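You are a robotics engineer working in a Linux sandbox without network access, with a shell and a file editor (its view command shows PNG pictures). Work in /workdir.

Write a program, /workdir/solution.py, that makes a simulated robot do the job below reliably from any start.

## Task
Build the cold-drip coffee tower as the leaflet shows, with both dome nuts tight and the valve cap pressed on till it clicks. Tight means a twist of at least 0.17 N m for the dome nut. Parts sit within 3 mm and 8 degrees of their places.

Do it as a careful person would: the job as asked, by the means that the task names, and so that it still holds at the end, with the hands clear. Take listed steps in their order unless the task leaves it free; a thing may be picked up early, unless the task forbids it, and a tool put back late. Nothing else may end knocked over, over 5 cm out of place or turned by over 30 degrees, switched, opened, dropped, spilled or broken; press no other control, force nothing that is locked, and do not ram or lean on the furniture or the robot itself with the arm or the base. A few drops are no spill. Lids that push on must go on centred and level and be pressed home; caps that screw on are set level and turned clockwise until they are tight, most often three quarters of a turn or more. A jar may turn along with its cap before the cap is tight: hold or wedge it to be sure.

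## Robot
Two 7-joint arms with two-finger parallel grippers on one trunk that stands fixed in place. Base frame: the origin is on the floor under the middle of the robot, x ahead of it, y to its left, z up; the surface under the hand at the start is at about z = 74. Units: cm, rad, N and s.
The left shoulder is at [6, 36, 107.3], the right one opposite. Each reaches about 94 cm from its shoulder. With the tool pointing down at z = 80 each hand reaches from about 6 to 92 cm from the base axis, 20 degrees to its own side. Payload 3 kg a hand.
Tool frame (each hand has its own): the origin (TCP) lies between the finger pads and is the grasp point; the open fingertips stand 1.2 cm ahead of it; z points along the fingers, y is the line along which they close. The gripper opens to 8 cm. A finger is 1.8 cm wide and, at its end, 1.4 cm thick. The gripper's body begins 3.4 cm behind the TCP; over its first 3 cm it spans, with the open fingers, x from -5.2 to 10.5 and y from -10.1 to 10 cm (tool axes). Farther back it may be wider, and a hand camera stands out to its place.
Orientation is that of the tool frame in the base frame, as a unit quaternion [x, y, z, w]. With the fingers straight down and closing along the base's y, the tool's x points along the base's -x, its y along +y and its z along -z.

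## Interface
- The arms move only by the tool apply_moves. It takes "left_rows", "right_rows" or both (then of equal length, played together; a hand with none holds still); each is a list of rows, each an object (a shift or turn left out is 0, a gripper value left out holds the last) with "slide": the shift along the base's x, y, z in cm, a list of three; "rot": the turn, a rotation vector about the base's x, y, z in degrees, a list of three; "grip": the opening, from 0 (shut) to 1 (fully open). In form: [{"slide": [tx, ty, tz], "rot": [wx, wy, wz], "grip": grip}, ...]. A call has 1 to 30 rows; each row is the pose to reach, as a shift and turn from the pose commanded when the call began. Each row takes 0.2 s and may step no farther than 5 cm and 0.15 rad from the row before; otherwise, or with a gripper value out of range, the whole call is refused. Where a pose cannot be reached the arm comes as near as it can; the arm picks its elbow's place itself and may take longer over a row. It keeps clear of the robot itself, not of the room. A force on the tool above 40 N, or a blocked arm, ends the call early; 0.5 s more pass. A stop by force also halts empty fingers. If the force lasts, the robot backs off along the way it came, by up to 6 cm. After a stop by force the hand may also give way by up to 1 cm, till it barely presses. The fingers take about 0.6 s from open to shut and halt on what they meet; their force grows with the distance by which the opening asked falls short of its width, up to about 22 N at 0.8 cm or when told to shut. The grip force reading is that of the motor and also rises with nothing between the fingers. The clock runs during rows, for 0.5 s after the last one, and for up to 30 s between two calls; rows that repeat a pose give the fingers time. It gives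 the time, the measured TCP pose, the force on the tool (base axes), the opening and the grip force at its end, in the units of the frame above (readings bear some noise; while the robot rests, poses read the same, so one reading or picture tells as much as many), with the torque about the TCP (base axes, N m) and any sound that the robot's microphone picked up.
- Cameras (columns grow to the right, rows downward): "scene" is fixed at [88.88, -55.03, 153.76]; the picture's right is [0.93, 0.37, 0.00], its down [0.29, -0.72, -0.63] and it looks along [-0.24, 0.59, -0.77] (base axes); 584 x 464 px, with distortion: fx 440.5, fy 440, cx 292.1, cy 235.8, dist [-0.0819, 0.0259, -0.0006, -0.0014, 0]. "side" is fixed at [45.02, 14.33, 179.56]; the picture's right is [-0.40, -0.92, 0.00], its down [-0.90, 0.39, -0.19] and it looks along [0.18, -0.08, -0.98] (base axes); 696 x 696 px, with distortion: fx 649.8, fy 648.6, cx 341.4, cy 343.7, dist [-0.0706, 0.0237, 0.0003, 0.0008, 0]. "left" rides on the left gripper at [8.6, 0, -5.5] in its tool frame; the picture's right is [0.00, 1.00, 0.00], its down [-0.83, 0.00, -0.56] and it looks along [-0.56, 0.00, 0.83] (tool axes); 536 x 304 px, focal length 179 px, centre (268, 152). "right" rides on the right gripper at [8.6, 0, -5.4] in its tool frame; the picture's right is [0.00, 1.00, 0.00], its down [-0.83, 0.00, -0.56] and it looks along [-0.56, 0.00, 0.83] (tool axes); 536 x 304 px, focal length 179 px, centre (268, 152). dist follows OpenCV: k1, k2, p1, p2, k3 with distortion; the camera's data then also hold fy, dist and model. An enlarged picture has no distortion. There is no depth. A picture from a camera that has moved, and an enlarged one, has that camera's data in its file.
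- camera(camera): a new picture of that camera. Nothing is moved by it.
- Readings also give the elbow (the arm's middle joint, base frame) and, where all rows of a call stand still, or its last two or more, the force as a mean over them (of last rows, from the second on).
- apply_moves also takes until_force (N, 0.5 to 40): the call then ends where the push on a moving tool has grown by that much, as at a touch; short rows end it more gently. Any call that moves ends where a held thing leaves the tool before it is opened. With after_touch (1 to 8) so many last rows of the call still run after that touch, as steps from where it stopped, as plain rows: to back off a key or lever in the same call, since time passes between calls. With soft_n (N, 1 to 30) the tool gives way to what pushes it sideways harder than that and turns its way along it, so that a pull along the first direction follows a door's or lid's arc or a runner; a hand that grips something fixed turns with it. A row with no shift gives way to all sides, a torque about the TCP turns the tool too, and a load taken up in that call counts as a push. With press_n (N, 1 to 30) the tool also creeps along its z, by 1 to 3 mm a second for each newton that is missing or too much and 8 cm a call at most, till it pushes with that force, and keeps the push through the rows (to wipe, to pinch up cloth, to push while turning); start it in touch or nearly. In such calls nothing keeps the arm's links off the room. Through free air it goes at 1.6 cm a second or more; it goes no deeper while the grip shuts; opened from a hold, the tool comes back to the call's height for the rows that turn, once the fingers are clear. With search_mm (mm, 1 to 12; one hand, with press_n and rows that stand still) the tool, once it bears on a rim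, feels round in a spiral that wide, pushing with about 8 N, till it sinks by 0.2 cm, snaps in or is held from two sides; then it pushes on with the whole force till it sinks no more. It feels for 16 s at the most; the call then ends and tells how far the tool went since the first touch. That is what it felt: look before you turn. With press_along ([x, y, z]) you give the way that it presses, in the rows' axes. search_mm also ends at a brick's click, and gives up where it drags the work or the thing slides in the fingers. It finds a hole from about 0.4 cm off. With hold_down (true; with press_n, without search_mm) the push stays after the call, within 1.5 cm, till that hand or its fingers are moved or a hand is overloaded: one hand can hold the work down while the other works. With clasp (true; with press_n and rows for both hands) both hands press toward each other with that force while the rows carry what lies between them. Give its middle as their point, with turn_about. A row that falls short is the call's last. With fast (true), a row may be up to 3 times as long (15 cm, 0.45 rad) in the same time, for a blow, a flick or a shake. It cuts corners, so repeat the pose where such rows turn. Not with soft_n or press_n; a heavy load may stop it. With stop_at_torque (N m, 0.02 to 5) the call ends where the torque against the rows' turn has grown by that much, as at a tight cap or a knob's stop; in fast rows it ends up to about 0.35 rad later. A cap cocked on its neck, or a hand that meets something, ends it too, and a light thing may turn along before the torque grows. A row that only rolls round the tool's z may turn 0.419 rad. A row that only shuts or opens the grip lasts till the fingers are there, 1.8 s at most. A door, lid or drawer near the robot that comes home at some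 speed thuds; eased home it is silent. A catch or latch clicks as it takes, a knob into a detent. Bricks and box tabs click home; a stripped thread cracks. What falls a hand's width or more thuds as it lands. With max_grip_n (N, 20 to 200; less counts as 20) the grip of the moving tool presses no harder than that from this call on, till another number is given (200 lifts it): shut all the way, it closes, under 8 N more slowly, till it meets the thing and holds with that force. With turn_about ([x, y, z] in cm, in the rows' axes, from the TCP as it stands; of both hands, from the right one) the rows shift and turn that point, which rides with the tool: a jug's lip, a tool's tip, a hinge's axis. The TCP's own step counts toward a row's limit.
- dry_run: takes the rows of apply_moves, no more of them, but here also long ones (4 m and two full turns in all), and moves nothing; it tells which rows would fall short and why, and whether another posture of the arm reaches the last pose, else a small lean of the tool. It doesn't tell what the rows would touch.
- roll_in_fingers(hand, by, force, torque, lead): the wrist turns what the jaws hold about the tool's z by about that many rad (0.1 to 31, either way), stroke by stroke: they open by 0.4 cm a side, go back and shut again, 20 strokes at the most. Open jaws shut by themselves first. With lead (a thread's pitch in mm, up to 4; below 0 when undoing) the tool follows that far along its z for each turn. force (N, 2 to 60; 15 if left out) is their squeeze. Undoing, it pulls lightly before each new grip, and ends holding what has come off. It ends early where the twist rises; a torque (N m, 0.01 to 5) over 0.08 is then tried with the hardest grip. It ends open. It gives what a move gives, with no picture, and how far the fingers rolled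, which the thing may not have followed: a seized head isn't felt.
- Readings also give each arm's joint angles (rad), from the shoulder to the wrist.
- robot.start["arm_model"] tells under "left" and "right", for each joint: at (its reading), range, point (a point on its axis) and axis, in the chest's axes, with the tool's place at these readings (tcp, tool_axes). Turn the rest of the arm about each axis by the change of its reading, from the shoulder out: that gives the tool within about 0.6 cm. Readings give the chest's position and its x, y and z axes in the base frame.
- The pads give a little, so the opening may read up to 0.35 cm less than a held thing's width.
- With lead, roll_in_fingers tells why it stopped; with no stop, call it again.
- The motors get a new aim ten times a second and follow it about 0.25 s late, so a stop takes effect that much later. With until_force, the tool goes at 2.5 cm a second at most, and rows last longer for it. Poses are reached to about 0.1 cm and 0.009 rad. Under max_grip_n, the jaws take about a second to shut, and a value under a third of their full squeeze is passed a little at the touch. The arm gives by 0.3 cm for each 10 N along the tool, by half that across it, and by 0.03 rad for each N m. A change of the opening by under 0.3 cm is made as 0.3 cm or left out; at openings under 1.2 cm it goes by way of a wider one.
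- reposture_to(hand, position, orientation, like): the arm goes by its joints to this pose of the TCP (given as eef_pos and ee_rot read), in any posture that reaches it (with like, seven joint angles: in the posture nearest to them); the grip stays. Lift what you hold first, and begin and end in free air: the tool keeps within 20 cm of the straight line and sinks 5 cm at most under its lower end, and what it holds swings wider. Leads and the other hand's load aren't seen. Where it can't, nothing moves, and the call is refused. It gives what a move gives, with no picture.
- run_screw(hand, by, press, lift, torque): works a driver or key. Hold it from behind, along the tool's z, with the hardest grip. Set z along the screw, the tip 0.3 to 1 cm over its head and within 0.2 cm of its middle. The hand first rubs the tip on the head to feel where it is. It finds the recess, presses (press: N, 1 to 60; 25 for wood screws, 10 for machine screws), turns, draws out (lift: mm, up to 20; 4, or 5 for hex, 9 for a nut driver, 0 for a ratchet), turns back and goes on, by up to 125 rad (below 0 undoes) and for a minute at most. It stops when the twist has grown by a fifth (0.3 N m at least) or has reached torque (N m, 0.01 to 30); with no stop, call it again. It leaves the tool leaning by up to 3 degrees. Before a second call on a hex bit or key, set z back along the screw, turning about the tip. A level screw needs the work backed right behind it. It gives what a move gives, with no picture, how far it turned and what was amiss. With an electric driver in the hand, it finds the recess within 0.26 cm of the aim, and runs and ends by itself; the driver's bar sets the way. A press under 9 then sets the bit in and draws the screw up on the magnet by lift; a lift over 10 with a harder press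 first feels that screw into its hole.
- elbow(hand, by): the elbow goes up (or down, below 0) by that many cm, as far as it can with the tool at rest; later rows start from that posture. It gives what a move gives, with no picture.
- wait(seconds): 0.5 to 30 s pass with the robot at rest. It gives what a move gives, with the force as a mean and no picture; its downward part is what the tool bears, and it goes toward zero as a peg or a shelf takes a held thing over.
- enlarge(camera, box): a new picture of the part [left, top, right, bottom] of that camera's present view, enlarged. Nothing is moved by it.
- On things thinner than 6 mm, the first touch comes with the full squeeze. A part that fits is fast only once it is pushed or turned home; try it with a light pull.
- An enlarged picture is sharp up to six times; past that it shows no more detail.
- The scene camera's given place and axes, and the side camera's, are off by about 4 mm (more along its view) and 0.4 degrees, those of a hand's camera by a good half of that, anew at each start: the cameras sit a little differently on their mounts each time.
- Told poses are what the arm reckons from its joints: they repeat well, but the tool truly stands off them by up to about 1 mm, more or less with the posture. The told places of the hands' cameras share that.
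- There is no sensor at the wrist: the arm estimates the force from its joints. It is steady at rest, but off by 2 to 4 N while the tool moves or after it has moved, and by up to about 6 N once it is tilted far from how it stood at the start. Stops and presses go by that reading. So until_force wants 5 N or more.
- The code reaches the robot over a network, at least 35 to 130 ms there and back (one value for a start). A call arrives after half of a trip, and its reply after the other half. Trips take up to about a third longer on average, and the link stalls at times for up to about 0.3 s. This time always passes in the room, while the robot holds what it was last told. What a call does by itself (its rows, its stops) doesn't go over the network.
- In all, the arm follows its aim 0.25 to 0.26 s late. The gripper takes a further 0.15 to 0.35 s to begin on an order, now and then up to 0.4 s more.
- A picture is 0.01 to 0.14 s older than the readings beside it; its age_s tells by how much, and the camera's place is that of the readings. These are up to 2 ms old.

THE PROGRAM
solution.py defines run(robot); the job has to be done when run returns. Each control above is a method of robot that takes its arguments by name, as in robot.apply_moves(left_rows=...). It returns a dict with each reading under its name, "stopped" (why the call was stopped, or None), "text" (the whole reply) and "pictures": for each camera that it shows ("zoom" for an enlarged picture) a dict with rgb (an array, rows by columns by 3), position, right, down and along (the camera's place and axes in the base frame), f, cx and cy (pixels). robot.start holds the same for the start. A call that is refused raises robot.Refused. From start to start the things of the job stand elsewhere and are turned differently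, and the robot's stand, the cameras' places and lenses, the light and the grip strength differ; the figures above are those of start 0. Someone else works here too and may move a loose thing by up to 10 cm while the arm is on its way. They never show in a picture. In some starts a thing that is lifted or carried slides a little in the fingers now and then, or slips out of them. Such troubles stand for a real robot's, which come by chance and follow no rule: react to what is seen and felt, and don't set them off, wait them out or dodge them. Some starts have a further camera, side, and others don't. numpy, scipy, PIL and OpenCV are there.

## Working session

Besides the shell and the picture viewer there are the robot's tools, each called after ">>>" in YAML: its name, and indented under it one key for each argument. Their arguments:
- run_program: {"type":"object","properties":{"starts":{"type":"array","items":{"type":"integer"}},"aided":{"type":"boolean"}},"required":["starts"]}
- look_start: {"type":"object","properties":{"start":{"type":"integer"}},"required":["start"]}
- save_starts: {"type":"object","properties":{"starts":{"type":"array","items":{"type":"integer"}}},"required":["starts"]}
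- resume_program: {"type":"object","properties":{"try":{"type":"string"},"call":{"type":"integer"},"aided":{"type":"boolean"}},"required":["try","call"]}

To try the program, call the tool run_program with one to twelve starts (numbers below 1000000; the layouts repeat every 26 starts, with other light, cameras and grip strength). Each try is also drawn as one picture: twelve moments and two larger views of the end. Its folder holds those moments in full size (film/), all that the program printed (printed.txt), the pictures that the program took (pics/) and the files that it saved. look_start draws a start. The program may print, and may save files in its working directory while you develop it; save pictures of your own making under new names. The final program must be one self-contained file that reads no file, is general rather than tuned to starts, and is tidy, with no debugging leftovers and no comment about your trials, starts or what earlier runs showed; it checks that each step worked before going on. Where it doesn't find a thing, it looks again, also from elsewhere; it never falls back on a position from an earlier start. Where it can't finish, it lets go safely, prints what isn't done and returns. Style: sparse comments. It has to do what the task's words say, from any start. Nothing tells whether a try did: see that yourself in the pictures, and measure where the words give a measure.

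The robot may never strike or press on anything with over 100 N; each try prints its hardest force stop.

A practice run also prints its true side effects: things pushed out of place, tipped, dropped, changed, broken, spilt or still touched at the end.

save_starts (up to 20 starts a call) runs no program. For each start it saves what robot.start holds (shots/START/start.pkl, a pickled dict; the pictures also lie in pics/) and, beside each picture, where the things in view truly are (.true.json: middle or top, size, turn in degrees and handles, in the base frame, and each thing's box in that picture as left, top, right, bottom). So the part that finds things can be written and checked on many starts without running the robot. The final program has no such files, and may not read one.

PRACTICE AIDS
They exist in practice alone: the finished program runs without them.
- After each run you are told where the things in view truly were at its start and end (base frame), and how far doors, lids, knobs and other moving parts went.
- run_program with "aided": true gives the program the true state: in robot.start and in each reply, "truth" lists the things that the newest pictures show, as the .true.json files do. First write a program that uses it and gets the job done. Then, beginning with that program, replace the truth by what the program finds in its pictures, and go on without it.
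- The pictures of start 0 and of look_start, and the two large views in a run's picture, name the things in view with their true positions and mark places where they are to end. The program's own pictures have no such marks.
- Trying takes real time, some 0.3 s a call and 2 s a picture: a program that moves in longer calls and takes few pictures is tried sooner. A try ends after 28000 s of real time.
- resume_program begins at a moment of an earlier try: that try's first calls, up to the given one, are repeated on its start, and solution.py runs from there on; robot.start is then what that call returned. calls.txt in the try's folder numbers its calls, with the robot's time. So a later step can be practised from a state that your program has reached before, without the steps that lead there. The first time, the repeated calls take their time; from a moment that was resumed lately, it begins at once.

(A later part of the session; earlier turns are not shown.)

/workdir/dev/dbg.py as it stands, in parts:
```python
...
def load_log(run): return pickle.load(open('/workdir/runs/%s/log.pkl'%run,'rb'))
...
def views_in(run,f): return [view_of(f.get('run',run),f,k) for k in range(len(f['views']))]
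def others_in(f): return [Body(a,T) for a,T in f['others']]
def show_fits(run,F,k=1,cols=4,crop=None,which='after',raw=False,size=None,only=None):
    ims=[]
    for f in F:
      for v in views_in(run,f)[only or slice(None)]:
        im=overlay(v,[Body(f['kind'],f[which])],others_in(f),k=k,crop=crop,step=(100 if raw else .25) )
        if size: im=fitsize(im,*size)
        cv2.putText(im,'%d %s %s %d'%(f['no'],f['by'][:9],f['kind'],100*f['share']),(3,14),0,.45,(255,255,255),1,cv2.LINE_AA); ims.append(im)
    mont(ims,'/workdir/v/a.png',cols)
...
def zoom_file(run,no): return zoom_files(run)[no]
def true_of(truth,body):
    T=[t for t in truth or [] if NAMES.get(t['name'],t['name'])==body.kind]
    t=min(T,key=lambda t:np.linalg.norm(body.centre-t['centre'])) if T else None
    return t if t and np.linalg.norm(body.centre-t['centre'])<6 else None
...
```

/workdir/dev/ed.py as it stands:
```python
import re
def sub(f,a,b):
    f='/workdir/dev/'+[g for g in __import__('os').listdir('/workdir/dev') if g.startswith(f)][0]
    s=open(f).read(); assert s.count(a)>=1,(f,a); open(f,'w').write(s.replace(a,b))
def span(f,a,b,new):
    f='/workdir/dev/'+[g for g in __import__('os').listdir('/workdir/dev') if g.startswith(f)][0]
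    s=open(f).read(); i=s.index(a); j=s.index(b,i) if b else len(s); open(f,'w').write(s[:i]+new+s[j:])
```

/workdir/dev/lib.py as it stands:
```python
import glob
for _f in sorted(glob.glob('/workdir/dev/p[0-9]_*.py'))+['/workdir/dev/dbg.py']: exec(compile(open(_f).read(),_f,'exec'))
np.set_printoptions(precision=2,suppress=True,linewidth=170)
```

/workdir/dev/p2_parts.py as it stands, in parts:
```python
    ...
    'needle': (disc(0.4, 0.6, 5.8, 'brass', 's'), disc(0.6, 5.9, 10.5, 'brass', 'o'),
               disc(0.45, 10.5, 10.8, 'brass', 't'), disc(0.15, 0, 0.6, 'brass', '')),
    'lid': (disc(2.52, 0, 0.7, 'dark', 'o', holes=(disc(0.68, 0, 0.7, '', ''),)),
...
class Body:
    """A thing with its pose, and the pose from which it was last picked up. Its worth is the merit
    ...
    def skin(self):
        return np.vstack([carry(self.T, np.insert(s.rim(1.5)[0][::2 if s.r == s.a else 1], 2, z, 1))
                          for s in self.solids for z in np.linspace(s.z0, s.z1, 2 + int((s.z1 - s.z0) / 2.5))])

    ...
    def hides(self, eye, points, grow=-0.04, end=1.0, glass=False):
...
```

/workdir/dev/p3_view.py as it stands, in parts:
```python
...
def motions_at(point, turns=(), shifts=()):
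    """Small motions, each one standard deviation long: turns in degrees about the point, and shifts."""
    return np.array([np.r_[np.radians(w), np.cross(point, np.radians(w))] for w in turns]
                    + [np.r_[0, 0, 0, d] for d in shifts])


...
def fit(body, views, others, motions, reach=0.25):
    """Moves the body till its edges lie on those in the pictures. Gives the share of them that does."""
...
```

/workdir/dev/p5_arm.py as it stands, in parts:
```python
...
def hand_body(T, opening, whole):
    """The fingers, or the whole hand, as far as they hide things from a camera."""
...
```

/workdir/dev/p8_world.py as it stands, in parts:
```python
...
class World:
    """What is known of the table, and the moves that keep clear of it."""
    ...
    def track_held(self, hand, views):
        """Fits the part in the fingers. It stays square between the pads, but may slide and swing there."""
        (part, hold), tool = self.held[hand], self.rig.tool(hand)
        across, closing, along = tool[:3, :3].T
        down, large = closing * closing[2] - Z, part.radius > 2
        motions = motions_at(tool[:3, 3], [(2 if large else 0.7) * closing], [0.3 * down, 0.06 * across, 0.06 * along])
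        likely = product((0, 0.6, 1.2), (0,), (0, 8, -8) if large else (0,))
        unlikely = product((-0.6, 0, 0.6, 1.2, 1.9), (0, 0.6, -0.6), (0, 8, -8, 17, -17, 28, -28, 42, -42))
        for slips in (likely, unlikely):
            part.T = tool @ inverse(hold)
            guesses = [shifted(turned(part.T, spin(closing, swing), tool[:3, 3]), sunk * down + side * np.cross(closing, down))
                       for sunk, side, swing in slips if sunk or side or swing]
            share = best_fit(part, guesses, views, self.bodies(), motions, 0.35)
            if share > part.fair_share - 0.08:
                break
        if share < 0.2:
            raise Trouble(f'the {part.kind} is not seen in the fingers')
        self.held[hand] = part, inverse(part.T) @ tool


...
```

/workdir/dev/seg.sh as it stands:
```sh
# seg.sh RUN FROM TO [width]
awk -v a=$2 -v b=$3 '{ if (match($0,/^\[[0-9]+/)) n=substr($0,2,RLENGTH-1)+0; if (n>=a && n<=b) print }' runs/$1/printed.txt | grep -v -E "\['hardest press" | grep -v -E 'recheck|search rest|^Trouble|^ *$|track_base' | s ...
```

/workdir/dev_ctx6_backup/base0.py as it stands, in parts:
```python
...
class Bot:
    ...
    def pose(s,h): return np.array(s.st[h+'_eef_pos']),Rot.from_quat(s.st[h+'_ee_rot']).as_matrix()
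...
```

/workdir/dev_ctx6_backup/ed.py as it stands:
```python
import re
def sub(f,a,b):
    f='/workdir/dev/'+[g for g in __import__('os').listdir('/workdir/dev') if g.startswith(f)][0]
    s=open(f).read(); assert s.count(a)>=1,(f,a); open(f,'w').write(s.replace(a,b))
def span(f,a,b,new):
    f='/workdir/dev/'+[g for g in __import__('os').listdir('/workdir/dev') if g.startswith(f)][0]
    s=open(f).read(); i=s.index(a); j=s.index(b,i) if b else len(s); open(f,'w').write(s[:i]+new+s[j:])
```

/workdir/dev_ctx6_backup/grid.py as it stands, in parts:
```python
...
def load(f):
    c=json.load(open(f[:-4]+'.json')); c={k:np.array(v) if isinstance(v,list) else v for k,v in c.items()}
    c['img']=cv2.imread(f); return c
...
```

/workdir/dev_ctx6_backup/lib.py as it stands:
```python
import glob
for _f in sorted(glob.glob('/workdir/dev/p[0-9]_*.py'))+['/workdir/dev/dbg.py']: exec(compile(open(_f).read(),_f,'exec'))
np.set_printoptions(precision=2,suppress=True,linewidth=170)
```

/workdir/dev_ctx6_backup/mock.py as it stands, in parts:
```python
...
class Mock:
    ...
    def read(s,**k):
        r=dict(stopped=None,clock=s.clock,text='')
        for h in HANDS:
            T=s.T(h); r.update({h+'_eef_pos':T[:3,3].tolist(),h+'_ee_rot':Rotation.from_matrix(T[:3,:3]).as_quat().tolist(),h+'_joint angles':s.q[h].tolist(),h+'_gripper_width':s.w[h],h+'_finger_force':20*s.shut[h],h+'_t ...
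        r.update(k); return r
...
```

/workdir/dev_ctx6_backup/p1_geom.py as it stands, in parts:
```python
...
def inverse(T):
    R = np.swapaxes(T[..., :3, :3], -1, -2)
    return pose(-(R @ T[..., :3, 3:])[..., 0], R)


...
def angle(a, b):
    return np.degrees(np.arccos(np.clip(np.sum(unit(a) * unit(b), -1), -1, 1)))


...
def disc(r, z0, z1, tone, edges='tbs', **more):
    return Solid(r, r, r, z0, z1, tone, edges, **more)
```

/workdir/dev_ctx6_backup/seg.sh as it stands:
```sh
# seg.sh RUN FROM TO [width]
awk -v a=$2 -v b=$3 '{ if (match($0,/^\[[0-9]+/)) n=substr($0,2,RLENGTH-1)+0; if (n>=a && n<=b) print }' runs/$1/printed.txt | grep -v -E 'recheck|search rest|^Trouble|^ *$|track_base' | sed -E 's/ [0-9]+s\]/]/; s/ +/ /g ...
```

View /workdir/v/b.png

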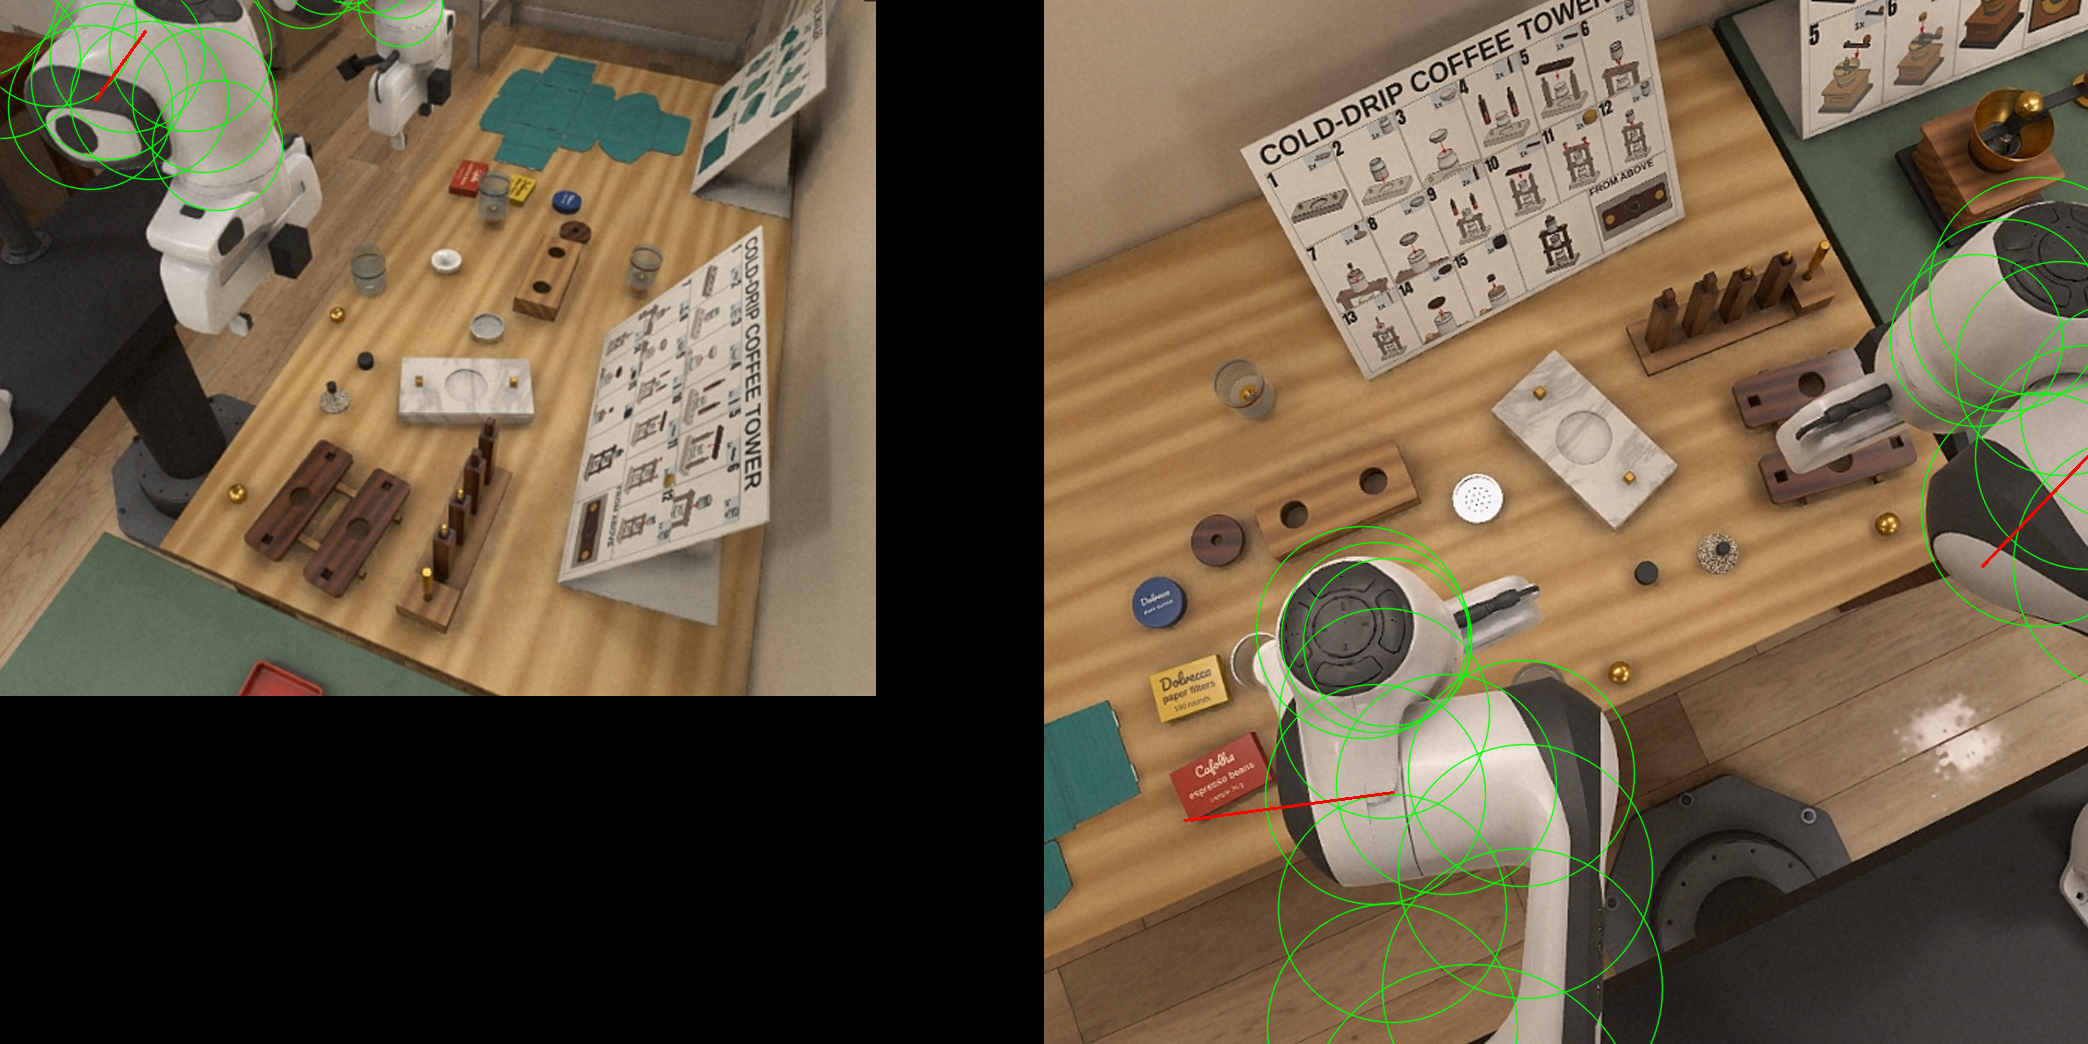

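View /workdir/v/a.png

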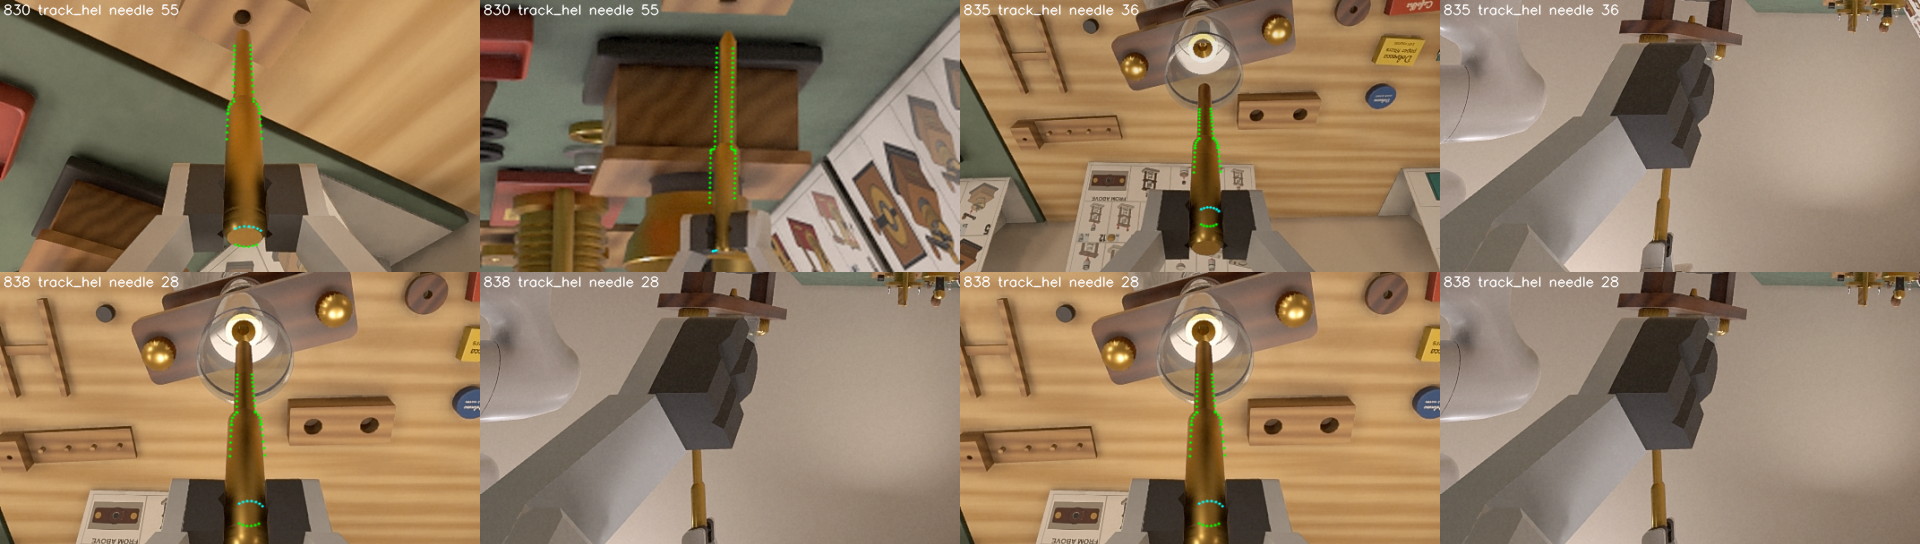

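```bash
cd /workdir && export OMP_NUM_THREADS=1 OPENBLAS_NUM_THREADS=1 && cat dev/p3_view.py && cat > dev/t22.py <<'E'
exec(open('/workdir/dev/lib.py').read())
from collections import defaultdict
R=defaultdict(list)
for run in sorted(os.path.basename(os.path.dirname(f)) for f in glob.glob('/workdir/runs/02[1245]_*/log.pkl')):
    L=load_log(run)
    for f in L['fits']:
        if f['by']!='track_held': continue
        b=Body(f['kind'],f['after'])
        base=[T for k,T in f['others'] if k=='base'][0]
        if np.linalg.norm((b.centre-base[:3,3])[:2])>8: continue
        n=-1
        if len(f['views'])>1:
            no,mount,screens,hand=f['views'][1]
            c=json.load(open(zoom_file(run,no)[:-4]+'.json')); eye=np.array(c['position']); P=b.skin()
            own=[hand_body(*a) for a in screens if not a[2]][0]
            n=1-own.hides(eye,P,0.15).mean()
            T,w,_=[a for a in screens if not a[2]][0]
            m=1-hand_body(T,0.4,False).hides(eye,P,0.15).mean()
        else: m=-1
        R[f['kind']].append((n,m,f['share']))
for k,v in R.items():
    v=np.array(v); two=v[v[:,0]>=0]
    print(k,len(v),'single',(v[:,0]<0).sum(),'blocked',(two[:,0]<.6).sum(),'still blocked',(two[:,:2].max(1)<.6).sum(),'share min/10%%/med %.2f %.2f %.2f'%(v[:,2].min(),np.quantile(v[:,2],.1),np.median(v[:,2])))
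E
python3 dev/t22.py | cut -c1-200
```

```text
# ---------------------------------------------------------------- pictures

def sample(image, uv):
    flat = np.ascontiguousarray(uv, np.float32).reshape(-1, 2)
    rows = np.vstack([flat, np.zeros((1024 - len(flat) % 1024, 2), np.float32)]).reshape(-1, 1024, 2)
    values = cv2.remap(image, rows, None, cv2.INTER_LINEAR)
    return values.reshape((-1,) + image.shape[2:])[:len(flat)].reshape(uv.shape[:-1] + image.shape[2:])


def blur(image, sigma):
    return cv2.GaussianBlur(image, (0, 0), sigma)


def mosaic(wide, tiles):
    """Joins enlarged pictures, each brought to the exposure of the wide one."""
    (h, w), k = tiles[0]['rgb'].shape[:2], wide['f'] / tiles[0]['f']
    cx, cy = (max(tile[c] for tile in tiles) for c in ('cx', 'cy'))
    corners = [(round(cx - tile['cx']), round(cy - tile['cy'])) for tile in tiles]
    rgb = np.zeros((max(v for _, v in corners) + h, max(u for u, _ in corners) + w, 3), np.float32)
    for tile, (u, v) in zip(tiles, corners):
        to_wide = np.array([[k, 0, wide['cx'] - k * tile['cx']], [0, k, wide['cy'] - k * tile['cy']]])
        same = cv2.warpAffine(wide['rgb'], to_wide, (w, h), flags=cv2.WARP_INVERSE_MAP | cv2.INTER_LINEAR)
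        rgb[v:v + h, u:u + w] = tile['rgb'] * np.median((same + 1.0) / (tile['rgb'] + 1.0), (0, 1))
    return dict(tiles[0], rgb=rgb, cx=cx, cy=cy)


# Mean and spread of each material's colour, against that of the wooden table.
TONES = {
    'table': ((-0.08, 0.01, 0.0), (0.22, 0.07, 0.09)),
    'white': ((0.1, -0.3, 0.55), (0.45, 0.15, 0.18)),
    'grain': ((-0.15, -0.19, 0.38), (0.25, 0.09, 0.12)),
    'glass': ((-0.22, -0.2, 0.38), (0.2, 0.12, 0.2)),
    'black': ((-0.9, -0.28, 0.58), (0.35, 0.15, 0.25)),
    'dark': ((-0.95, 0.2, 0.15), (0.4, 0.18, 0.3)),
    'oak': ((-0.45, 0.2, 0.0), (0.3, 0.1, 0.13)),
    'brass': ((-0.4, 0.26, -0.85), (0.4, 0.2, 0.35)),
    'green': ((-0.65, -0.42, 0.2), (0.3, 0.14, 0.17)),
    'blue': ((-0.6, -0.62, 1.1), (0.3, 0.22, 0.3)),
    'red': ((-0.75, 0.45, 0.1), (0.35, 0.25, 0.35)),
}
WOOD = np.array([0.56, -0.83], np.float32)
LEVELS = np.float32(4096)


def likeness(image, mean, spread):
    return np.exp(np.square(image - np.float32(mean)) @ (-0.5 / np.square(np.float32(spread))))


class View:
    """A picture as log brightness and two log colour ratios, with its camera."""

    def __init__(self, picture, mount=np.eye(4), screens=()):
        red, green, blue = np.moveaxis(np.log(picture['rgb'].astype(np.float32) + 16), 2, 0)
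        self.image = np.int16(LEVELS * np.dstack([green, 2 * (red - green), 2 * (blue - green)]))
        self.told = pose(picture['position'], np.array([picture[k] for k in ('right', 'down', 'along')]).T)
        self.T = self.told @ mount
        self.f, self.centre = picture['f'], np.array([picture['cx'], picture['cy']]) - 0.5
        self.size = np.array(self.image.shape[1::-1])
        self.screens, self.slack, self.cache = screens, np.zeros((0, 6)), {}

    @property
    def eye(self):
        return self.T[:3, 3]

    def project(self, points):
        local = (points - self.eye) @ self.T[:3, :3]
        return self.centre + self.f * local[..., :2] / np.maximum(local[..., 2:], 1e-3)

    def shows(self, uv, margin=3):
        return np.all((uv > margin) & (uv < self.size - 1 - margin), -1)

    def scale(self, point):
        return self.f / max((point - self.eye) @ self.T[:3, 2], 1e-3)

    def on_plane(self, uv, z):
        rays = np.insert((uv - self.centre) / self.f, 2, 1, -1) @ self.T[:3, :3].T
        return self.eye + rays * (z - self.eye[2]) / np.minimum(rays[..., 2:], -1e-3)

    def smooth(self, sigma):
        if sigma not in self.cache:
            self.cache[sigma] = blur(self.image, sigma)
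        return self.cache[sigma]

    def tone(self, name):
        """How much each pixel looks like that material rather than like the table, from 0 to 255."""
        if name not in self.cache:
            small = cv2.resize(self.image, None, fx=1 / 8, fy=1 / 8, interpolation=cv2.INTER_AREA) / LEVELS
            weight = likeness(small[..., 1:], WOOD, (0.12, 0.12))[..., None] + 1e-6
            table = overall = np.sum(small * weight, (0, 1)) / weight.sum()
            for _ in range(4):
                weight = likeness(small - table, (0.1, 0, 0), (0.3, 0.09, 0.12))[..., None]
                table = (blur(small * weight, self.f / 70) + 0.03 * overall) / (
                    blur(weight, self.f / 70)[..., None] + 0.03)
            even = blur(self.image, 1.4) / LEVELS - cv2.resize(table, tuple(self.size))
            rival = likeness(even, *TONES['table']) + 0.06
            for tone, colour in TONES.items():
                like = likeness(even, *colour)
                self.cache[tone] = np.uint8(255 * like / (like + rival))
        return self.cache[name]

    def cover(self, bodies):
        """For each pixel, the height of the topmost of these bodies there."""
        heights = np.zeros(self.size[::-1], np.float32)
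        hulls = [(body.hull(replace(s, z0=z, z1=min(z + 3.5, s.z1)), grow=0.1), body)
                 for body in [*bodies, *self.screens] for s in body.solids for z in np.arange(s.z0, s.z1, 3.5)]
        for points, body in sorted(hulls, key=lambda pair: pair[0][:, 2].max()):
            if ((points - self.eye) @ self.T[:3, 2]).min() > 1:
                outline = cv2.convexHull(np.round(self.project(points)).astype(np.int32))
                cv2.fillConvexPoly(heights, outline, 0.0 if body.kind == 'leaflet' else points[:, 2].max())
        return heights

    def edges(self, body, others, step):
        """The body's edges that this picture shows, with their pixels and normals in the picture."""
        points, out, tone, outline = body.edges(self.eye, step)
        uv = self.project(points)
        keep = self.shows(uv)
        for other, grow in [(o, -0.04) for o in others] + [(o, 0.15) for o in self.screens]:
            keep &= ~other.hides(self.eye, points, grow)
        along = np.cross(out, unit(points - self.eye))
        tangent = unit(self.project(points + 0.01 * along) - uv)
        normal = tangent[:, ::-1] * (1, -1)
        normal *= np.sign(np.sum(normal * (self.project(points + 0.01 * out) - uv), 1, keepdims=True))
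        return points[keep], uv[keep], normal[keep], tone[keep], outline[keep]

    def slopes(self, uv, normal, reach, sigma):
        """Strength of the colour change along each normal, pixel by pixel."""
        steps = np.arange(-reach - 1, reach + 2)
        line = uv[:, None] + steps[:, None] * normal[:, None]
        side = 1.5 * normal[:, None, ::-1] * (1, -1)
        values = sum(sample(self.smooth(sigma), np.clip(line + k * side, 0, self.size - 1)) / (3 * LEVELS)
                     for k in (-1, 0, 1))
        return np.linalg.norm(values[:, 2:] - values[:, :-2], axis=2) * sigma


def nearest_edges(slopes, guess, width):
    """Per line: where the most telling edge near the guess lies, and how far to trust it."""
    reach = slopes.shape[1] // 2
    steps = np.arange(1 - reach, reach)
    left, middle, right = slopes[:, :-2], slopes[:, 1:-1], slopes[:, 2:]
    strength = middle ** 2 / (middle ** 2 + 0.09 ** 2) * ((middle >= left) & (middle > right))
    where = steps + 0.5 * (left - right) / np.minimum(left - 2 * middle + right, -1e-6)
    trust = strength * np.exp(-0.5 * ((where - guess[:, None]) / width[:, None]) ** 2)
    best = np.arange(len(slopes)), np.argmax(trust * (1 + middle), 1)
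    return where[best], trust[best]


def pixel_rates(view, points, normal, motions):
    """How far edge points move along their normals for each motion (turn, shift about the origin)."""
    moved = points[None] + 1e-3 * (np.cross(motions[:, None, :3], points[None]) + motions[:, None, 3:])
    return 1e3 * np.sum((view.project(moved) - view.project(points)) * normal, 2).T


def motions_at(point, turns=(), shifts=()):
    """Small motions, each one standard deviation long: turns in degrees about the point, and shifts."""
    return np.array([np.r_[np.radians(w), np.cross(point, np.radians(w))] for w in turns]
                    + [np.r_[0, 0, 0, d] for d in shifts])


def moved_by(T, motion):
    steps = 8
    step = pose(motion[3:] / steps + np.cross(motion[:3], motion[3:]) / (2 * steps ** 2),
                Rotation.from_rotvec(motion[:3] / steps).as_matrix())
    return np.linalg.matrix_power(step, steps) @ T


def solve_edges(rates, slopes, scale, start, reach):
    """Robust fit of the motions to the edges; the motions count in standard deviations."""
    step = np.zeros(rates.shape[1])
    for width in np.geomspace(reach, 0.035, 7):
        width = np.maximum(width * scale, 0.8)
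        where, trust = nearest_edges(slopes, rates @ step, width)
        weight = trust / np.maximum(0.12 * scale, 1.5 * width) ** 2
        normal = rates.T @ (rates * weight[:, None]) + np.eye(len(step))
        step = np.linalg.solve(normal, rates.T @ (weight * where) - start)
    return step, trust


def fit(body, views, others, motions, reach=0.25):
    """Moves the body till its edges lie on those in the pictures. Gives the share of them that does."""
    views = [copy(view) for view in views]
    slack = np.vstack([np.zeros((0, 6))] + [view.slack for view in views])
    total, share = np.zeros(len(motions) + len(slack)), 0.0
    for reach in (reach, min(reach, 0.12)):
        rows = []
        for view in views:
            scale = view.scale(body.centre)
            points, uv, normal, _, _ = view.edges(body, others, 0.2)
            if len(points):
                rates = pixel_rates(view, points, normal, np.vstack([motions, slack * view.slack.any()]))
                rows.append((rates, view.slopes(uv, normal, 30, 1.4 if scale > 25 else 0.9), np.full(len(uv), scale)))
        if not rows:
            return 0.0
        step, trust = solve_edges(*(np.concatenate(part) for part in zip(*rows)), total, reach)
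        total, share = total + step, trust.mean()
        body.T = moved_by(body.T, step[:len(motions)] @ motions)
        for view in views:
            view.T = moved_by(view.T, -step[len(motions):] @ slack * view.slack.any())
    return share


def best_fit(body, guesses, views, others, motions, reach):
    """Fits the body from where it is thought to be and from other poses, which have to do better."""
    tries = [body.at(T) for T in [body.T] + guesses]
    shares = np.array([fit(seen, views, others, motions, reach) for seen in tries])
    best = np.argmax(shares - 0.06 * (np.arange(len(tries)) > 0))
    body.T = tries[best].T
    return shares[best]


def calibrate(base, views, others):
    """Finds how a camera sits on its mount from views of the base."""
    mount, total = np.eye(4), np.zeros(9)
    own = motions_at(np.zeros(3), 0.1 * np.eye(3), 0.08 * np.eye(3))
    motions = motions_at(base.centre, [Z], [0.6 * X, 0.6 * Y])
    for reach in (0.5, 0.25, 0.1):
        rows = []
        for view in views:
            view.T, scale = view.told @ mount, view.scale(base.centre)
            points, uv, normal, _, _ = view.edges(base, others, 0.3)
            turns, shifts = own[:, :3] @ view.T[:3, :3].T, own[:, 3:] @ view.T[:3, :3].T
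            both = np.vstack([motions, -np.c_[turns, shifts + np.cross(view.eye, turns)]])
            rows.append((pixel_rates(view, points, normal, both), view.slopes(uv, normal, 30, 0.9),
                         np.full(len(points), scale)))
        step, trust = solve_edges(*(np.concatenate(part) for part in zip(*rows)), total, reach)
        total += step
        base.T, mount = moved_by(base.T, step[:3] @ motions), mount @ moved_by(np.eye(4), step[3:] @ own)
    return mount, trust.mean()Traceback (most recent call last):
  File "/workdir/dev/t22.py", line 9, in <module>
    base=[T for k,T in f['others'] if k=='base'][0]
         ~~~~~~~~~~~~~~~~~~~~~~~~~~~~~~~~~~~~~~~^^^
IndexError: list index out of range
```

```bash
cd /workdir && export OMP_NUM_THREADS=1 OPENBLAS_NUM_THREADS=1 && sed -i "s/base=\[T for k,T in f\['others'\] if k=='base'\]\[0\]/base=L['states'][0]['tower'][0][1]/" dev/t22.py && python3 dev/t22.py | cut -c1-200
```

```text
flask 142 single 0 blocked 0 still blocked 0 share min/10%/med 0.12 0.17 0.30
funnel 142 single 0 blocked 0 still blocked 0 share min/10%/med 0.08 0.13 0.42
lower post 475 single 0 blocked 0 still blocked 0 share min/10%/med 0.15 0.44 0.56
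shelf 284 single 0 blocked 2 still blocked 0 share min/10%/med 0.15 0.20 0.33
glass 136 single 0 blocked 0 still blocked 0 share min/10%/med 0.14 0.20 0.29
filter 136 single 0 blocked 2 still blocked 0 share min/10%/med 0.22 0.28 0.37
sieve 138 single 0 blocked 3 still blocked 0 share min/10%/med 0.16 0.22 0.39
upper post 302 single 0 blocked 5 still blocked 0 share min/10%/med 0.23 0.36 0.52
nut 132 single 83 blocked 0 still blocked 0 share min/10%/med 0.16 0.24 0.61
tank 92 single 0 blocked 2 still blocked 0 share min/10%/med 0.14 0.16 0.28
needle 97 single 0 blocked 11 still blocked 0 share min/10%/med 0.16 0.29 0.45
lid 337 single 0 blocked 3 still blocked 0 share min/10%/med 0.13 0.17 0.30
cap 56 single 0 blocked 2 still blocked 0 share min/10%/med 0.08 0.16 0.51
```

```bash
cd /workdir && export OMP_NUM_THREADS=1 OPENBLAS_NUM_THREADS=1 && cat > dev/t22.py <<'E'
# in-hand fits, chained as in the run: t22.py half kinds
exec(open('/workdir/dev/lib.py').read())
from collections import defaultdict
half=int(sys.argv[1]); kinds=sys.argv[2].split(','); exec(sys.argv[3] if len(sys.argv)>3 else '')
class R_:
    def tool(self,h): return self.T
R=defaultdict(list)
for run in sorted(os.path.basename(os.path.dirname(f)) for f in glob.glob('/workdir/runs/02[2456]_*/log.pkl'))[half::2]:
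    L=load_log(run); calls={}
    for f in L['fits']:
        if f['by']=='track_held' and (f['no'] not in calls or f['share']>calls[f['no']]['share']+.06): calls[f['no']]=f
    prev=None
    for no,f in sorted(calls.items()):
        k=f['kind'].split()[-1]
        if k not in kinds: continue
        tool=[a for a in f['views'][0][2] if not a[2]][0][0]
        if prev is None or no-prev[0]>12 or prev[1]!=f['kind']: hold=inverse(f['before' if f['share']>.3 and np.abs(f['before']-f['after']).max()<.3 else 'after'])@tool
        W=World.__new__(World); W.rig=R_(); W.rig.T=tool; part=Body(f['kind'],tool@inverse(hold)); W.held={'h':(part,hold)}
        W.tower,W.loose,W.fixtures=others_in(f),[],[]
        shares=[]; old=best_fit
        def best_fit(*a): s=old(*a); shares.append(s); return s
        try: W.track_held('h',views_in(run,f))
        except Trouble: pass
        best_fit=old; hold=W.held['h'][1]; prev=no,f['kind']
        t=true_of(f['truth'],part)
        if t:
            e=part.centre-t['centre']+(0,0,.07); dt=angle(part.T[:3,2],Z)-t['tilt']; R[k].append((np.hypot(*e[:2]),abs(e[2]),abs(dt),shares[-1],len(shares)))
            if np.linalg.norm(e)>.45 or abs(dt)>4: print('BAD',run,no,k,e,'tilt',int(angle(part.T[:3,2],Z)),t['tilt'],np.round(shares,2))
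for k,v in R.items():
    v=np.array(v); print(k,len(v),'xy med/90 %.2f %.2f z %.2f %.2f tilt %.1f %.1f'%tuple(np.quantile(v[:,:3],(.5,.9),axis=0).T.ravel()),'share min/10/med %.2f %.2f %.2f'%tuple(np.quantile(v[:,3],(0,.1,.5))),'wide',int((v[:,4]>1).sum()))
E
cat dev/two.sh; time sh dev/two.sh t22 needle,post | cut -c1-160 | head -50
```

```text
(python3 /workdir/dev/$1.py 0 $2 $3 $4 > /workdir/v/o0 2>&1 & python3 /workdir/dev/$1.py 1 $2 $3 $4 > /workdir/v/o1 2>&1; wait); sort /workdir/v/o0 /workdir/v/o1
BAD 022_start32 194 post [0.   0.4  0.18] tilt 5 0 [0.56]
BAD 022_start34 371 post [-0.09  0.66 -0.08] tilt 7 1 [0.38]
BAD 024_start53 657 post [-0.24 -0.06 -0.44] tilt 2 0 [0.43]
BAD 024_start55 703 post [0.08 0.22 0.06] tilt 8 2 [0.48]
BAD 024_start55 706 post [ 0.01  0.14 -0.02] tilt 1 8 [0.47]
BAD 024_start55 714 post [ 0.    0.18 -0.01] tilt 0 6 [0.42]
BAD 024_start55 722 post [ 0.03  0.14 -0.04] tilt 0 7 [0.46]
BAD 024_start55 730 post [0.02 0.11 0.01] tilt 0 6 [0.44]
BAD 024_start58 384 post [ 0.03  0.44 -0.07] tilt 7 1 [0.47]
BAD 024_start71 947 needle [ 0.8  -0.27 -2.74] tilt 8 1 [0.31 0.39]
BAD 024_start71 951 needle [ 0.18 -0.   -5.28] tilt 33 60 [0.31 0.41]
BAD 025_start67 835 needle [ 1.01 -0.05 -1.1 ] tilt 9 2 [0.37]
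BAD 025_start67 838 needle [ 0.8  -0.03 -1.18] tilt 0 11 [0.3 0.3]
BAD 025_start67 846 needle [ 1.85  0.08 -3.44] tilt 6 26 [0.31 0.43]
BAD 025_start67 854 needle [ 1.79  0.06 -3.34] tilt 7 26 [0.4]
BAD 025_start67 862 needle [ 2.14  0.03 -2.97] tilt 0 18 [0.42]
BAD 025_start67 870 needle [ 1.98 -0.02 -2.96] tilt 1 19 [0.37]
BAD 025_start67 878 needle [ 2.05  0.01 -3.  ] tilt 1 19 [0.42]
BAD 025_start67 889 needle [ 0.24 -0.34 -2.06] tilt 17 18 [0.25 0.39]
needle 29 xy med/90 0.12 0.17 z 0.05 0.09 tilt 0.5 1.0 share min/10/med 0.39 0.42 0.49 wide 0
needle 35 xy med/90 0.11 1.83 z 0.08 2.99 tilt 0.7 17.6 share min/10/med 0.30 0.37 0.48 wide 5
post 175 xy med/90 0.10 0.20 z 0.04 0.12 tilt 0.5 1.3 share min/10/med 0.23 0.42 0.54 wide 2
post 195 xy med/90 0.11 0.21 z 0.04 0.11 tilt 0.5 1.0 share min/10/med 0.25 0.38 0.55 wide 7
real	1m8.133s
user	2m6.517s
sys	0m0.890s
```

```bash
cd /workdir && export OMP_NUM_THREADS=1 OPENBLAS_NUM_THREADS=1 && python3 - <<'E'
exec(open('/workdir/dev/ed.py').read())
sub('p8',"""        motions = motions_at(tool[:3, 3], [(2 if large else 0.7) * closing], [0.3 * down, 0.06 * across, 0.06 * along])
""","""        motions = motions_at(tool[:3, 3], [(2 if large else 0.7) * closing, 0.25 * across],
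                             [0.3 * down, 0.06 * across, 0.06 * along])
""")
E
sh dev/two.sh t22 needle,post | cut -c1-160 | head -50; python3 - <<'E'
exec(open('/workdir/dev/ed.py').read())
sub('p2',"disc(0.15, 0, 0.6, 'brass', '')),","disc(0.15, 0, 0.6, 'brass', 'b')),")
E
sh dev/two.sh t22 needle | cut -c1-160 | head -50
```

```text
BAD 022_start27 785 needle [ 0.41 -0.12  0.01] tilt 8 1 [0.62]
BAD 022_start32 194 post [-0.02  0.46  0.2 ] tilt 6 0 [0.6]
BAD 022_start34 371 post [-0.09  0.67 -0.08] tilt 7 1 [0.38]
BAD 022_start43 769 needle [ 0.7  -0.21 -0.39] tilt 9 0 [0.67]
BAD 022_start43 773 needle [ 0.55  0.1  -0.29] tilt 6 1 [0.45]
BAD 022_start45 827 needle [ 0.49  0.02 -0.34] tilt 7 0 [0.64]
BAD 024_start53 657 post [-0.24 -0.05 -0.44] tilt 2 0 [0.47]
BAD 024_start58 384 post [ 0.02  0.44 -0.07] tilt 7 1 [0.47]
BAD 024_start71 947 needle [ 0.8  -0.27 -2.74] tilt 8 1 [0.31 0.37]
BAD 024_start71 951 needle [ 0.18 -0.01 -5.28] tilt 33 60 [0.31 0.4 ]
BAD 025_start62 728 needle [ 0.47 -0.21  0.04] tilt 7 0 [0.66]
BAD 025_start67 835 needle [ 0.39 -0.06 -0.57] tilt 1 2 [0.47]
BAD 025_start67 838 needle [ 0.29 -0.06 -0.59] tilt 6 11 [0.53]
BAD 025_start67 846 needle [ 1.39  0.04 -2.67] tilt 14 26 [0.33 0.47]
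BAD 025_start67 854 needle [ 1.39  0.03 -2.72] tilt 14 26 [0.47]
BAD 025_start67 862 needle [ 1.69  0.01 -2.4 ] tilt 7 18 [0.44]
BAD 025_start67 870 needle [ 1.54 -0.03 -2.28] tilt 8 19 [0.47]
BAD 025_start67 878 needle [ 1.59  0.   -2.28] tilt 8 19 [0.5]
BAD 025_start67 889 needle [ 0.27 -0.46 -2.09] tilt 16 18 [0.47]
BAD 025_start70 459 post [ 0.17 -0.26  0.03] tilt 6 1 [0.45]
needle 29 xy med/90 0.12 0.24 z 0.05 0.13 tilt 0.5 2.5 share min/10/med 0.39 0.44 0.51 wide 0
needle 35 xy med/90 0.13 1.39 z 0.09 2.56 tilt 0.9 10.6 share min/10/med 0.37 0.40 0.50 wide 3
post 175 xy med/90 0.11 0.19 z 0.04 0.11 tilt 0.5 1.1 share min/10/med 0.27 0.45 0.56 wide 1
post 195 xy med/90 0.11 0.20 z 0.05 0.12 tilt 0.5 1.0 share min/10/med 0.29 0.42 0.58 wide 3
BAD 024_start71 947 needle [ 0.8  -0.27 -2.74] tilt 8 1 [0.31 0.37]
BAD 024_start71 951 needle [ 0.18 -0.01 -5.28] tilt 33 60 [0.31 0.4 ]
BAD 025_start67 835 needle [ 0.12 -0.05 -0.57] tilt 1 2 [0.43]
BAD 025_start67 838 needle [ 0.01 -0.05 -0.55] tilt 9 11 [0.46]
BAD 025_start67 846 needle [ 1.77  0.05 -2.12] tilt 2 26 [0.34]
BAD 025_start67 854 needle [ 1.47  0.04 -2.14] tilt 11 26 [0.34 0.42]
BAD 025_start67 862 needle [ 1.55  0.   -1.83] tilt 5 18 [0.36]
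BAD 025_start67 870 needle [ 1.37 -0.04 -1.85] tilt 7 19 [0.39]
BAD 025_start67 878 needle [ 1.32 -0.01 -1.97] tilt 7 19 [0.34]
BAD 025_start67 889 needle [ 0.15 -0.3  -1.63] tilt 15 18 [0.55]
needle 29 xy med/90 0.13 0.18 z 0.07 0.18 tilt 0.4 0.7 share min/10/med 0.41 0.44 0.53 wide 0
needle 35 xy med/90 0.12 1.35 z 0.08 2.06 tilt 0.6 12.2 share min/10/med 0.34 0.38 0.51 wide 3
```

```bash
cd /workdir
sh dev/seg.sh 025_start56 240 330 190 | head -c 3500; echo ======; sh dev/seg.sh 025_start61 770 900 190 | head -c 7000
```

```text
[241] inspect shelf v2 share 0.72 moved [-0.05 -0.01 0.07] turn [-0.21 -0.1 0.19] ERR [-0.07 -0.22 -0.01] tilt 0.2/0 yaw -0.1
[242] STEP 5 glass real 428
[242] pick glass [79.93 28.05 78.2 ] tilt 0 left cost 0.3 lean 0/0 hold [0. 0. 6.8] to [63.56 -1.79 86.32]
[245] refit glass v2 merit 0.91 share 0.43 moved [0.02 0.09 0. ] ERR [0.04 0.03 0. ] tilt 0.0/0
[249] feel 10 met False left [-0.02 -0.02 0.1 ] F [1.6,-0.1,-0.9]
[254] apply_moves ['stopped in row 5 (left hand): the held thing left the tool; the commanded pose is now the measured one']
[254] TROUBLE ('stopped in row 5 (left hand): the held thing left the tool; the commanded pose is now the measured one',) carry_on>do_step>set_on>pick>move>play
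[306] search glass [(0.97,[80.0,28.0,78.2],0),(0.97,[80.0,28.0,78.2],0)]
[306] search glass fallen [(0.97,[80.0,28.0,78.2],0),(0.97,[80.0,28.0,78.2],0)]
[306] awkward [('nut',6.4),('tank',6.5)]
[306] STEP 5 glass real 480
[306] pick glass [79.99 28.01 78.2 ] tilt 0 left cost 0.7 lean 0/0 hold [0. 0. 7.6] to [63.56 -1.79 86.32]
[309] refit glass v2 merit 0.88 share 0.43 moved [-0.01 0.1 0. ] ERR [0.08 0.01 0. ] tilt 0.0/0
[313] feel 10 met False left [-0.03 -0.07 -0.08] F [1.6,0.4,-1.6]
[320] TROUBLE ('the glass is not seen in the fingers',) carry_on>do_step>set_on>pick>look_at_held>track_held
[320] held glass shares [([11],11,8),([11],11,134)] slid(tool) [-0. -0. 0.] swung [0. 0. 0.] w 4.45 v2 
[321] apply_moves ['stopped in row 1 (left hand): the held thing left the tool; the commanded pose is now the measured one']
[321] TROUBLE ('stopped in row 1 (left hand): the held thing left the tool; the commanded pose is now the measured one',) run>build>carry_on>let_go>put_down>travel>move>play
======
[770] inspect needle v2 share 0.58 moved [-0.06 0.03 -0.12] turn [0.04 -0.44 0. ] ERR [-0.08 -0.09 -0.2 ] tilt 0.4/0
[771] STEP 15 lid real 1439
[771] pick lid [43.46 18.6 74.8 ] tilt 0 right cost 0.9 lean 0/0 hold [0. 0. 1.95] to [62.48 2.02 106.42]
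[775] refit lid v2 merit 1.26 share 0.42 moved [0.01 -0.22 0. ] ERR [-0.02 -0.13 0. ] tilt 0.0/0
[779] feel 10 met False left [0.01 -0.01 0. ] F [-1.5,0.8,1.7]
[784] held lid shares [([38],38,8)] slid(tool) [-0.03 0. 0.08] swung [0. 0.93 0. ] w 5.29 v2 ERR [0.03 0. -0.1 ] tilt 0.9/0
[789] held lid shares [([50],50,8)] slid(tool) [-0.01 0. 0.04] swung [0. 0.08 -0. ] w 5.29 v2 ERR [-0.01 -0.03 -0.13] tilt 0.2/1
[789] track needle v2 share 0.48 moved [-0.03 0.4 -0.02] turn [-6.38 3.43 64.86] ERR [-0.09 0.27 -0.11] tilt 6.5/0
[789] track tank v2 share 0.50 moved [-0.05 0.07 0. ] turn [0.24 -0.19 -0. ] ERR [-0.05 -0.06 -0.08] tilt 0.7/0
[792] held lid shares [([51],51,8)] slid(tool) [-0.02 -0. -0.01] swung [0. 0.09 0. ] w 5.29 v2 ERR [0.04 -0.05 -0.15] tilt 0.3/1
[792] track needle v2 share 0.50 moved [-0.03 -0.03 -0. ] turn [-0.09 -0.21 0. ] ERR [-0.12 0.24 -0.11] tilt 6.6/0
[792] track tank v2 share 0.49 moved [-0.02 -0.02 0. ] turn [0.1 0.02 -0. ] ERR [-0.06 -0.08 -0.08] tilt 0.6/0
[796] feel 7 met True left [0.03 -0.03 0.96] F [-0.9,0.0,0.9]
[799] held lid shares [([49],49,8)] slid(tool) [-0.01 -0. 0.03] swung [0. 0.13 0. ] w 5.29 v2 ERR [-0.02 -0.03 -0.08] tilt 0.1/1
[799] track needle v2 share 0.50 moved [0.01 -0.06 0. ] turn [0.05 0.03 0. ] ERR [-0.1 0.17 -0.11] tilt 6.5/0
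[799] track tank v2 share 0.51 moved [-0. -0. -0.] turn [-0.01 0.08 -0. ] ERR [-0.07 -0.08 -0.08] tilt 0.6/0
[803] feel 7 met True left [0.03 0.01 0.94] F [0.7,0.7,1.8]
[806] held lid shares [([48],48,8)] slid(tool) [0. -0. 0.] swung [-0. -0.06 -0. ] w 5.29 v2 ERR [0.03 -0.01 -0.17] tilt 0.2/1
[806] track needle v2 share 0.51 moved [0.01 -0.05 -0. ] turn [-0.05 -0.07 0. ] ERR [-0.09 0.12 -0.11] tilt 6.6/0
[806] track tank v2 share 0.49 moved [0. 0. 0.] turn [0.04 -0.05 0. ] ERR [-0.07 -0.08 -0.08] tilt 0.6/0
[810] feel 7 met True left [0.07 -0.01 0.95] F [0.2,1.3,1.1]
[813] held lid shares [([44],44,8)] slid(tool) [-0. 0. -0.04] swung [0. 0.07 0. ] w 5.29 v2 ERR [0.09 0.03 -0.08] tilt 0.1/1
[813] track needle v2 share 0.53 moved [-0.02 -0.04 -0. ] turn [-0.07 -0.08 0. ] ERR [-0.11 0.09 -0.11] tilt 6.7/0
[813] track tank v2 share 0.49 moved [-0.04 0.03 0. ] turn [0.06 -0.07 0. ] ERR [-0.1 -0.05 -0.08] tilt 0.5/0
[817] feel 7 met True left [0.05 -0.01 0.96] F [-0.3,-0.9,1.4]
[820] held lid shares [([43],43,8)] slid(tool) [-0.02 -0. -0.06] swung [0. -0.01 0. ] w 5.29 v2 ERR [0.07 -0.02 -0.07] tilt 0.1/1
[820] track needle v2 share 0.50 moved [0. -0.01 -0. ] turn [-0.19 -0.06 -0. ] ERR [-0.1 0.07 -0.11] tilt 6.9/0
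[820] track tank v2 share 0.48 moved [-0.01 0.04 0. ] turn [0.06 0.06 -0. ] ERR [-0.12 -0. -0.08] tilt 0.4/0
[824] feel 7 met True left [-0.01 -0.02 1.04] F [0.0,1.0,1.3]
[827] held lid shares [([48],48,8)] slid(tool) [-0.03 0. 0.07] swung [0. 0.18 0. ] w 5.29 v2 ERR [-0. -0.02 -0.1 ] tilt 0.1/1
[827] track needle v2 share 0.50 moved [0.03 -0.02 -0. ] turn [-0.23 0.09 -0. ] ERR [-0.07 0.06 -0.11] tilt 7.1/0
[827] track tank v2 share 0.49 moved [0.04 -0.04 -0. ] turn [0.02 0.04 -0. ] ERR [-0.07 -0.04 -0.08] tilt 0.4/0
[829] feel 7 met True left [-0.01 -0.01 0.96] F [0.3,0.4,1.7]
[830] TROUBLE ('the lid does not go into its seat',) run>build>carry_on>do_step>set_on>insert
[834] held lid shares [([39],39,8)] slid(tool) [-0. 0. 0.01] swung [-0. -0.27 -0. ] w 5.29 v2 ERR [0. 0.01 -0.1 ] tilt 0.3/1
[838] feel 6 met True left [-0.06 -0.04 1.09] F [-0.2,0.7,1.5]
[842] refit lid v2 merit 1.33 share 0.59 moved [-0.11 -0.07 0.11] ERR [-0.09 -0.04 0. ] tilt 0.0/0
[894] search lid [(0.78,[43.4,18.4,74.8],0)]
[894] search lid fallen [(0.92,[43.5,18.4,74.8],0),(0.91,[43.5,18.4,74.8],0)]
[894] awkward []
[894] STEP 15 lid real 1527
[894] pick lid [43.45 18.38 74.8 ] tilt 0 left cost 1.1 lean 0/0 hold [0. 0. 1.95] to [62.5 1.98 106.42]
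[897] refit lid v2 merit 1.22 share 0.44 moved [0.17 0.01 0. ] ERR [0.22 0.09 0. ] tilt 0.0/0
```

```bash
cd /workdir && export OMP_NUM_THREADS=1 OPENBLAS_NUM_THREADS=1 && cat > /tmp/a.py <<'E'
exec(open('/workdir/dev/lib.py').read())
run='025_start61'
L=load_log(run)
F=[f for f in L['fits'] if 785<=f['no']<=792 and f['kind']=='needle']
G=[]
for f in F:
    b=Body('needle',pose(f['after'][:3,3]+1.5*(f['after'][:3,2]-Z))); V=views_in(run,f)
    s=fit(b,V,others_in(f),motions_at(b.T[:3,3],[.8*X,.8*Y],[.1*X,.1*Y]),.3); print(s,angle(b.T[:3,2],Z),f['share'])
    G+=[f,dict(f,after=b.T,share=s)]
show_fits(run,G,k=2,cols=4,size=(480,480),crop=70)
E
python3 /tmp/a.py | cut -c1-600
```

```text
0.3937718698409831 0.44672715684615794 0.48265522666693883
0.37276597137785156 0.3726693604666706 0.5026092412072913
```

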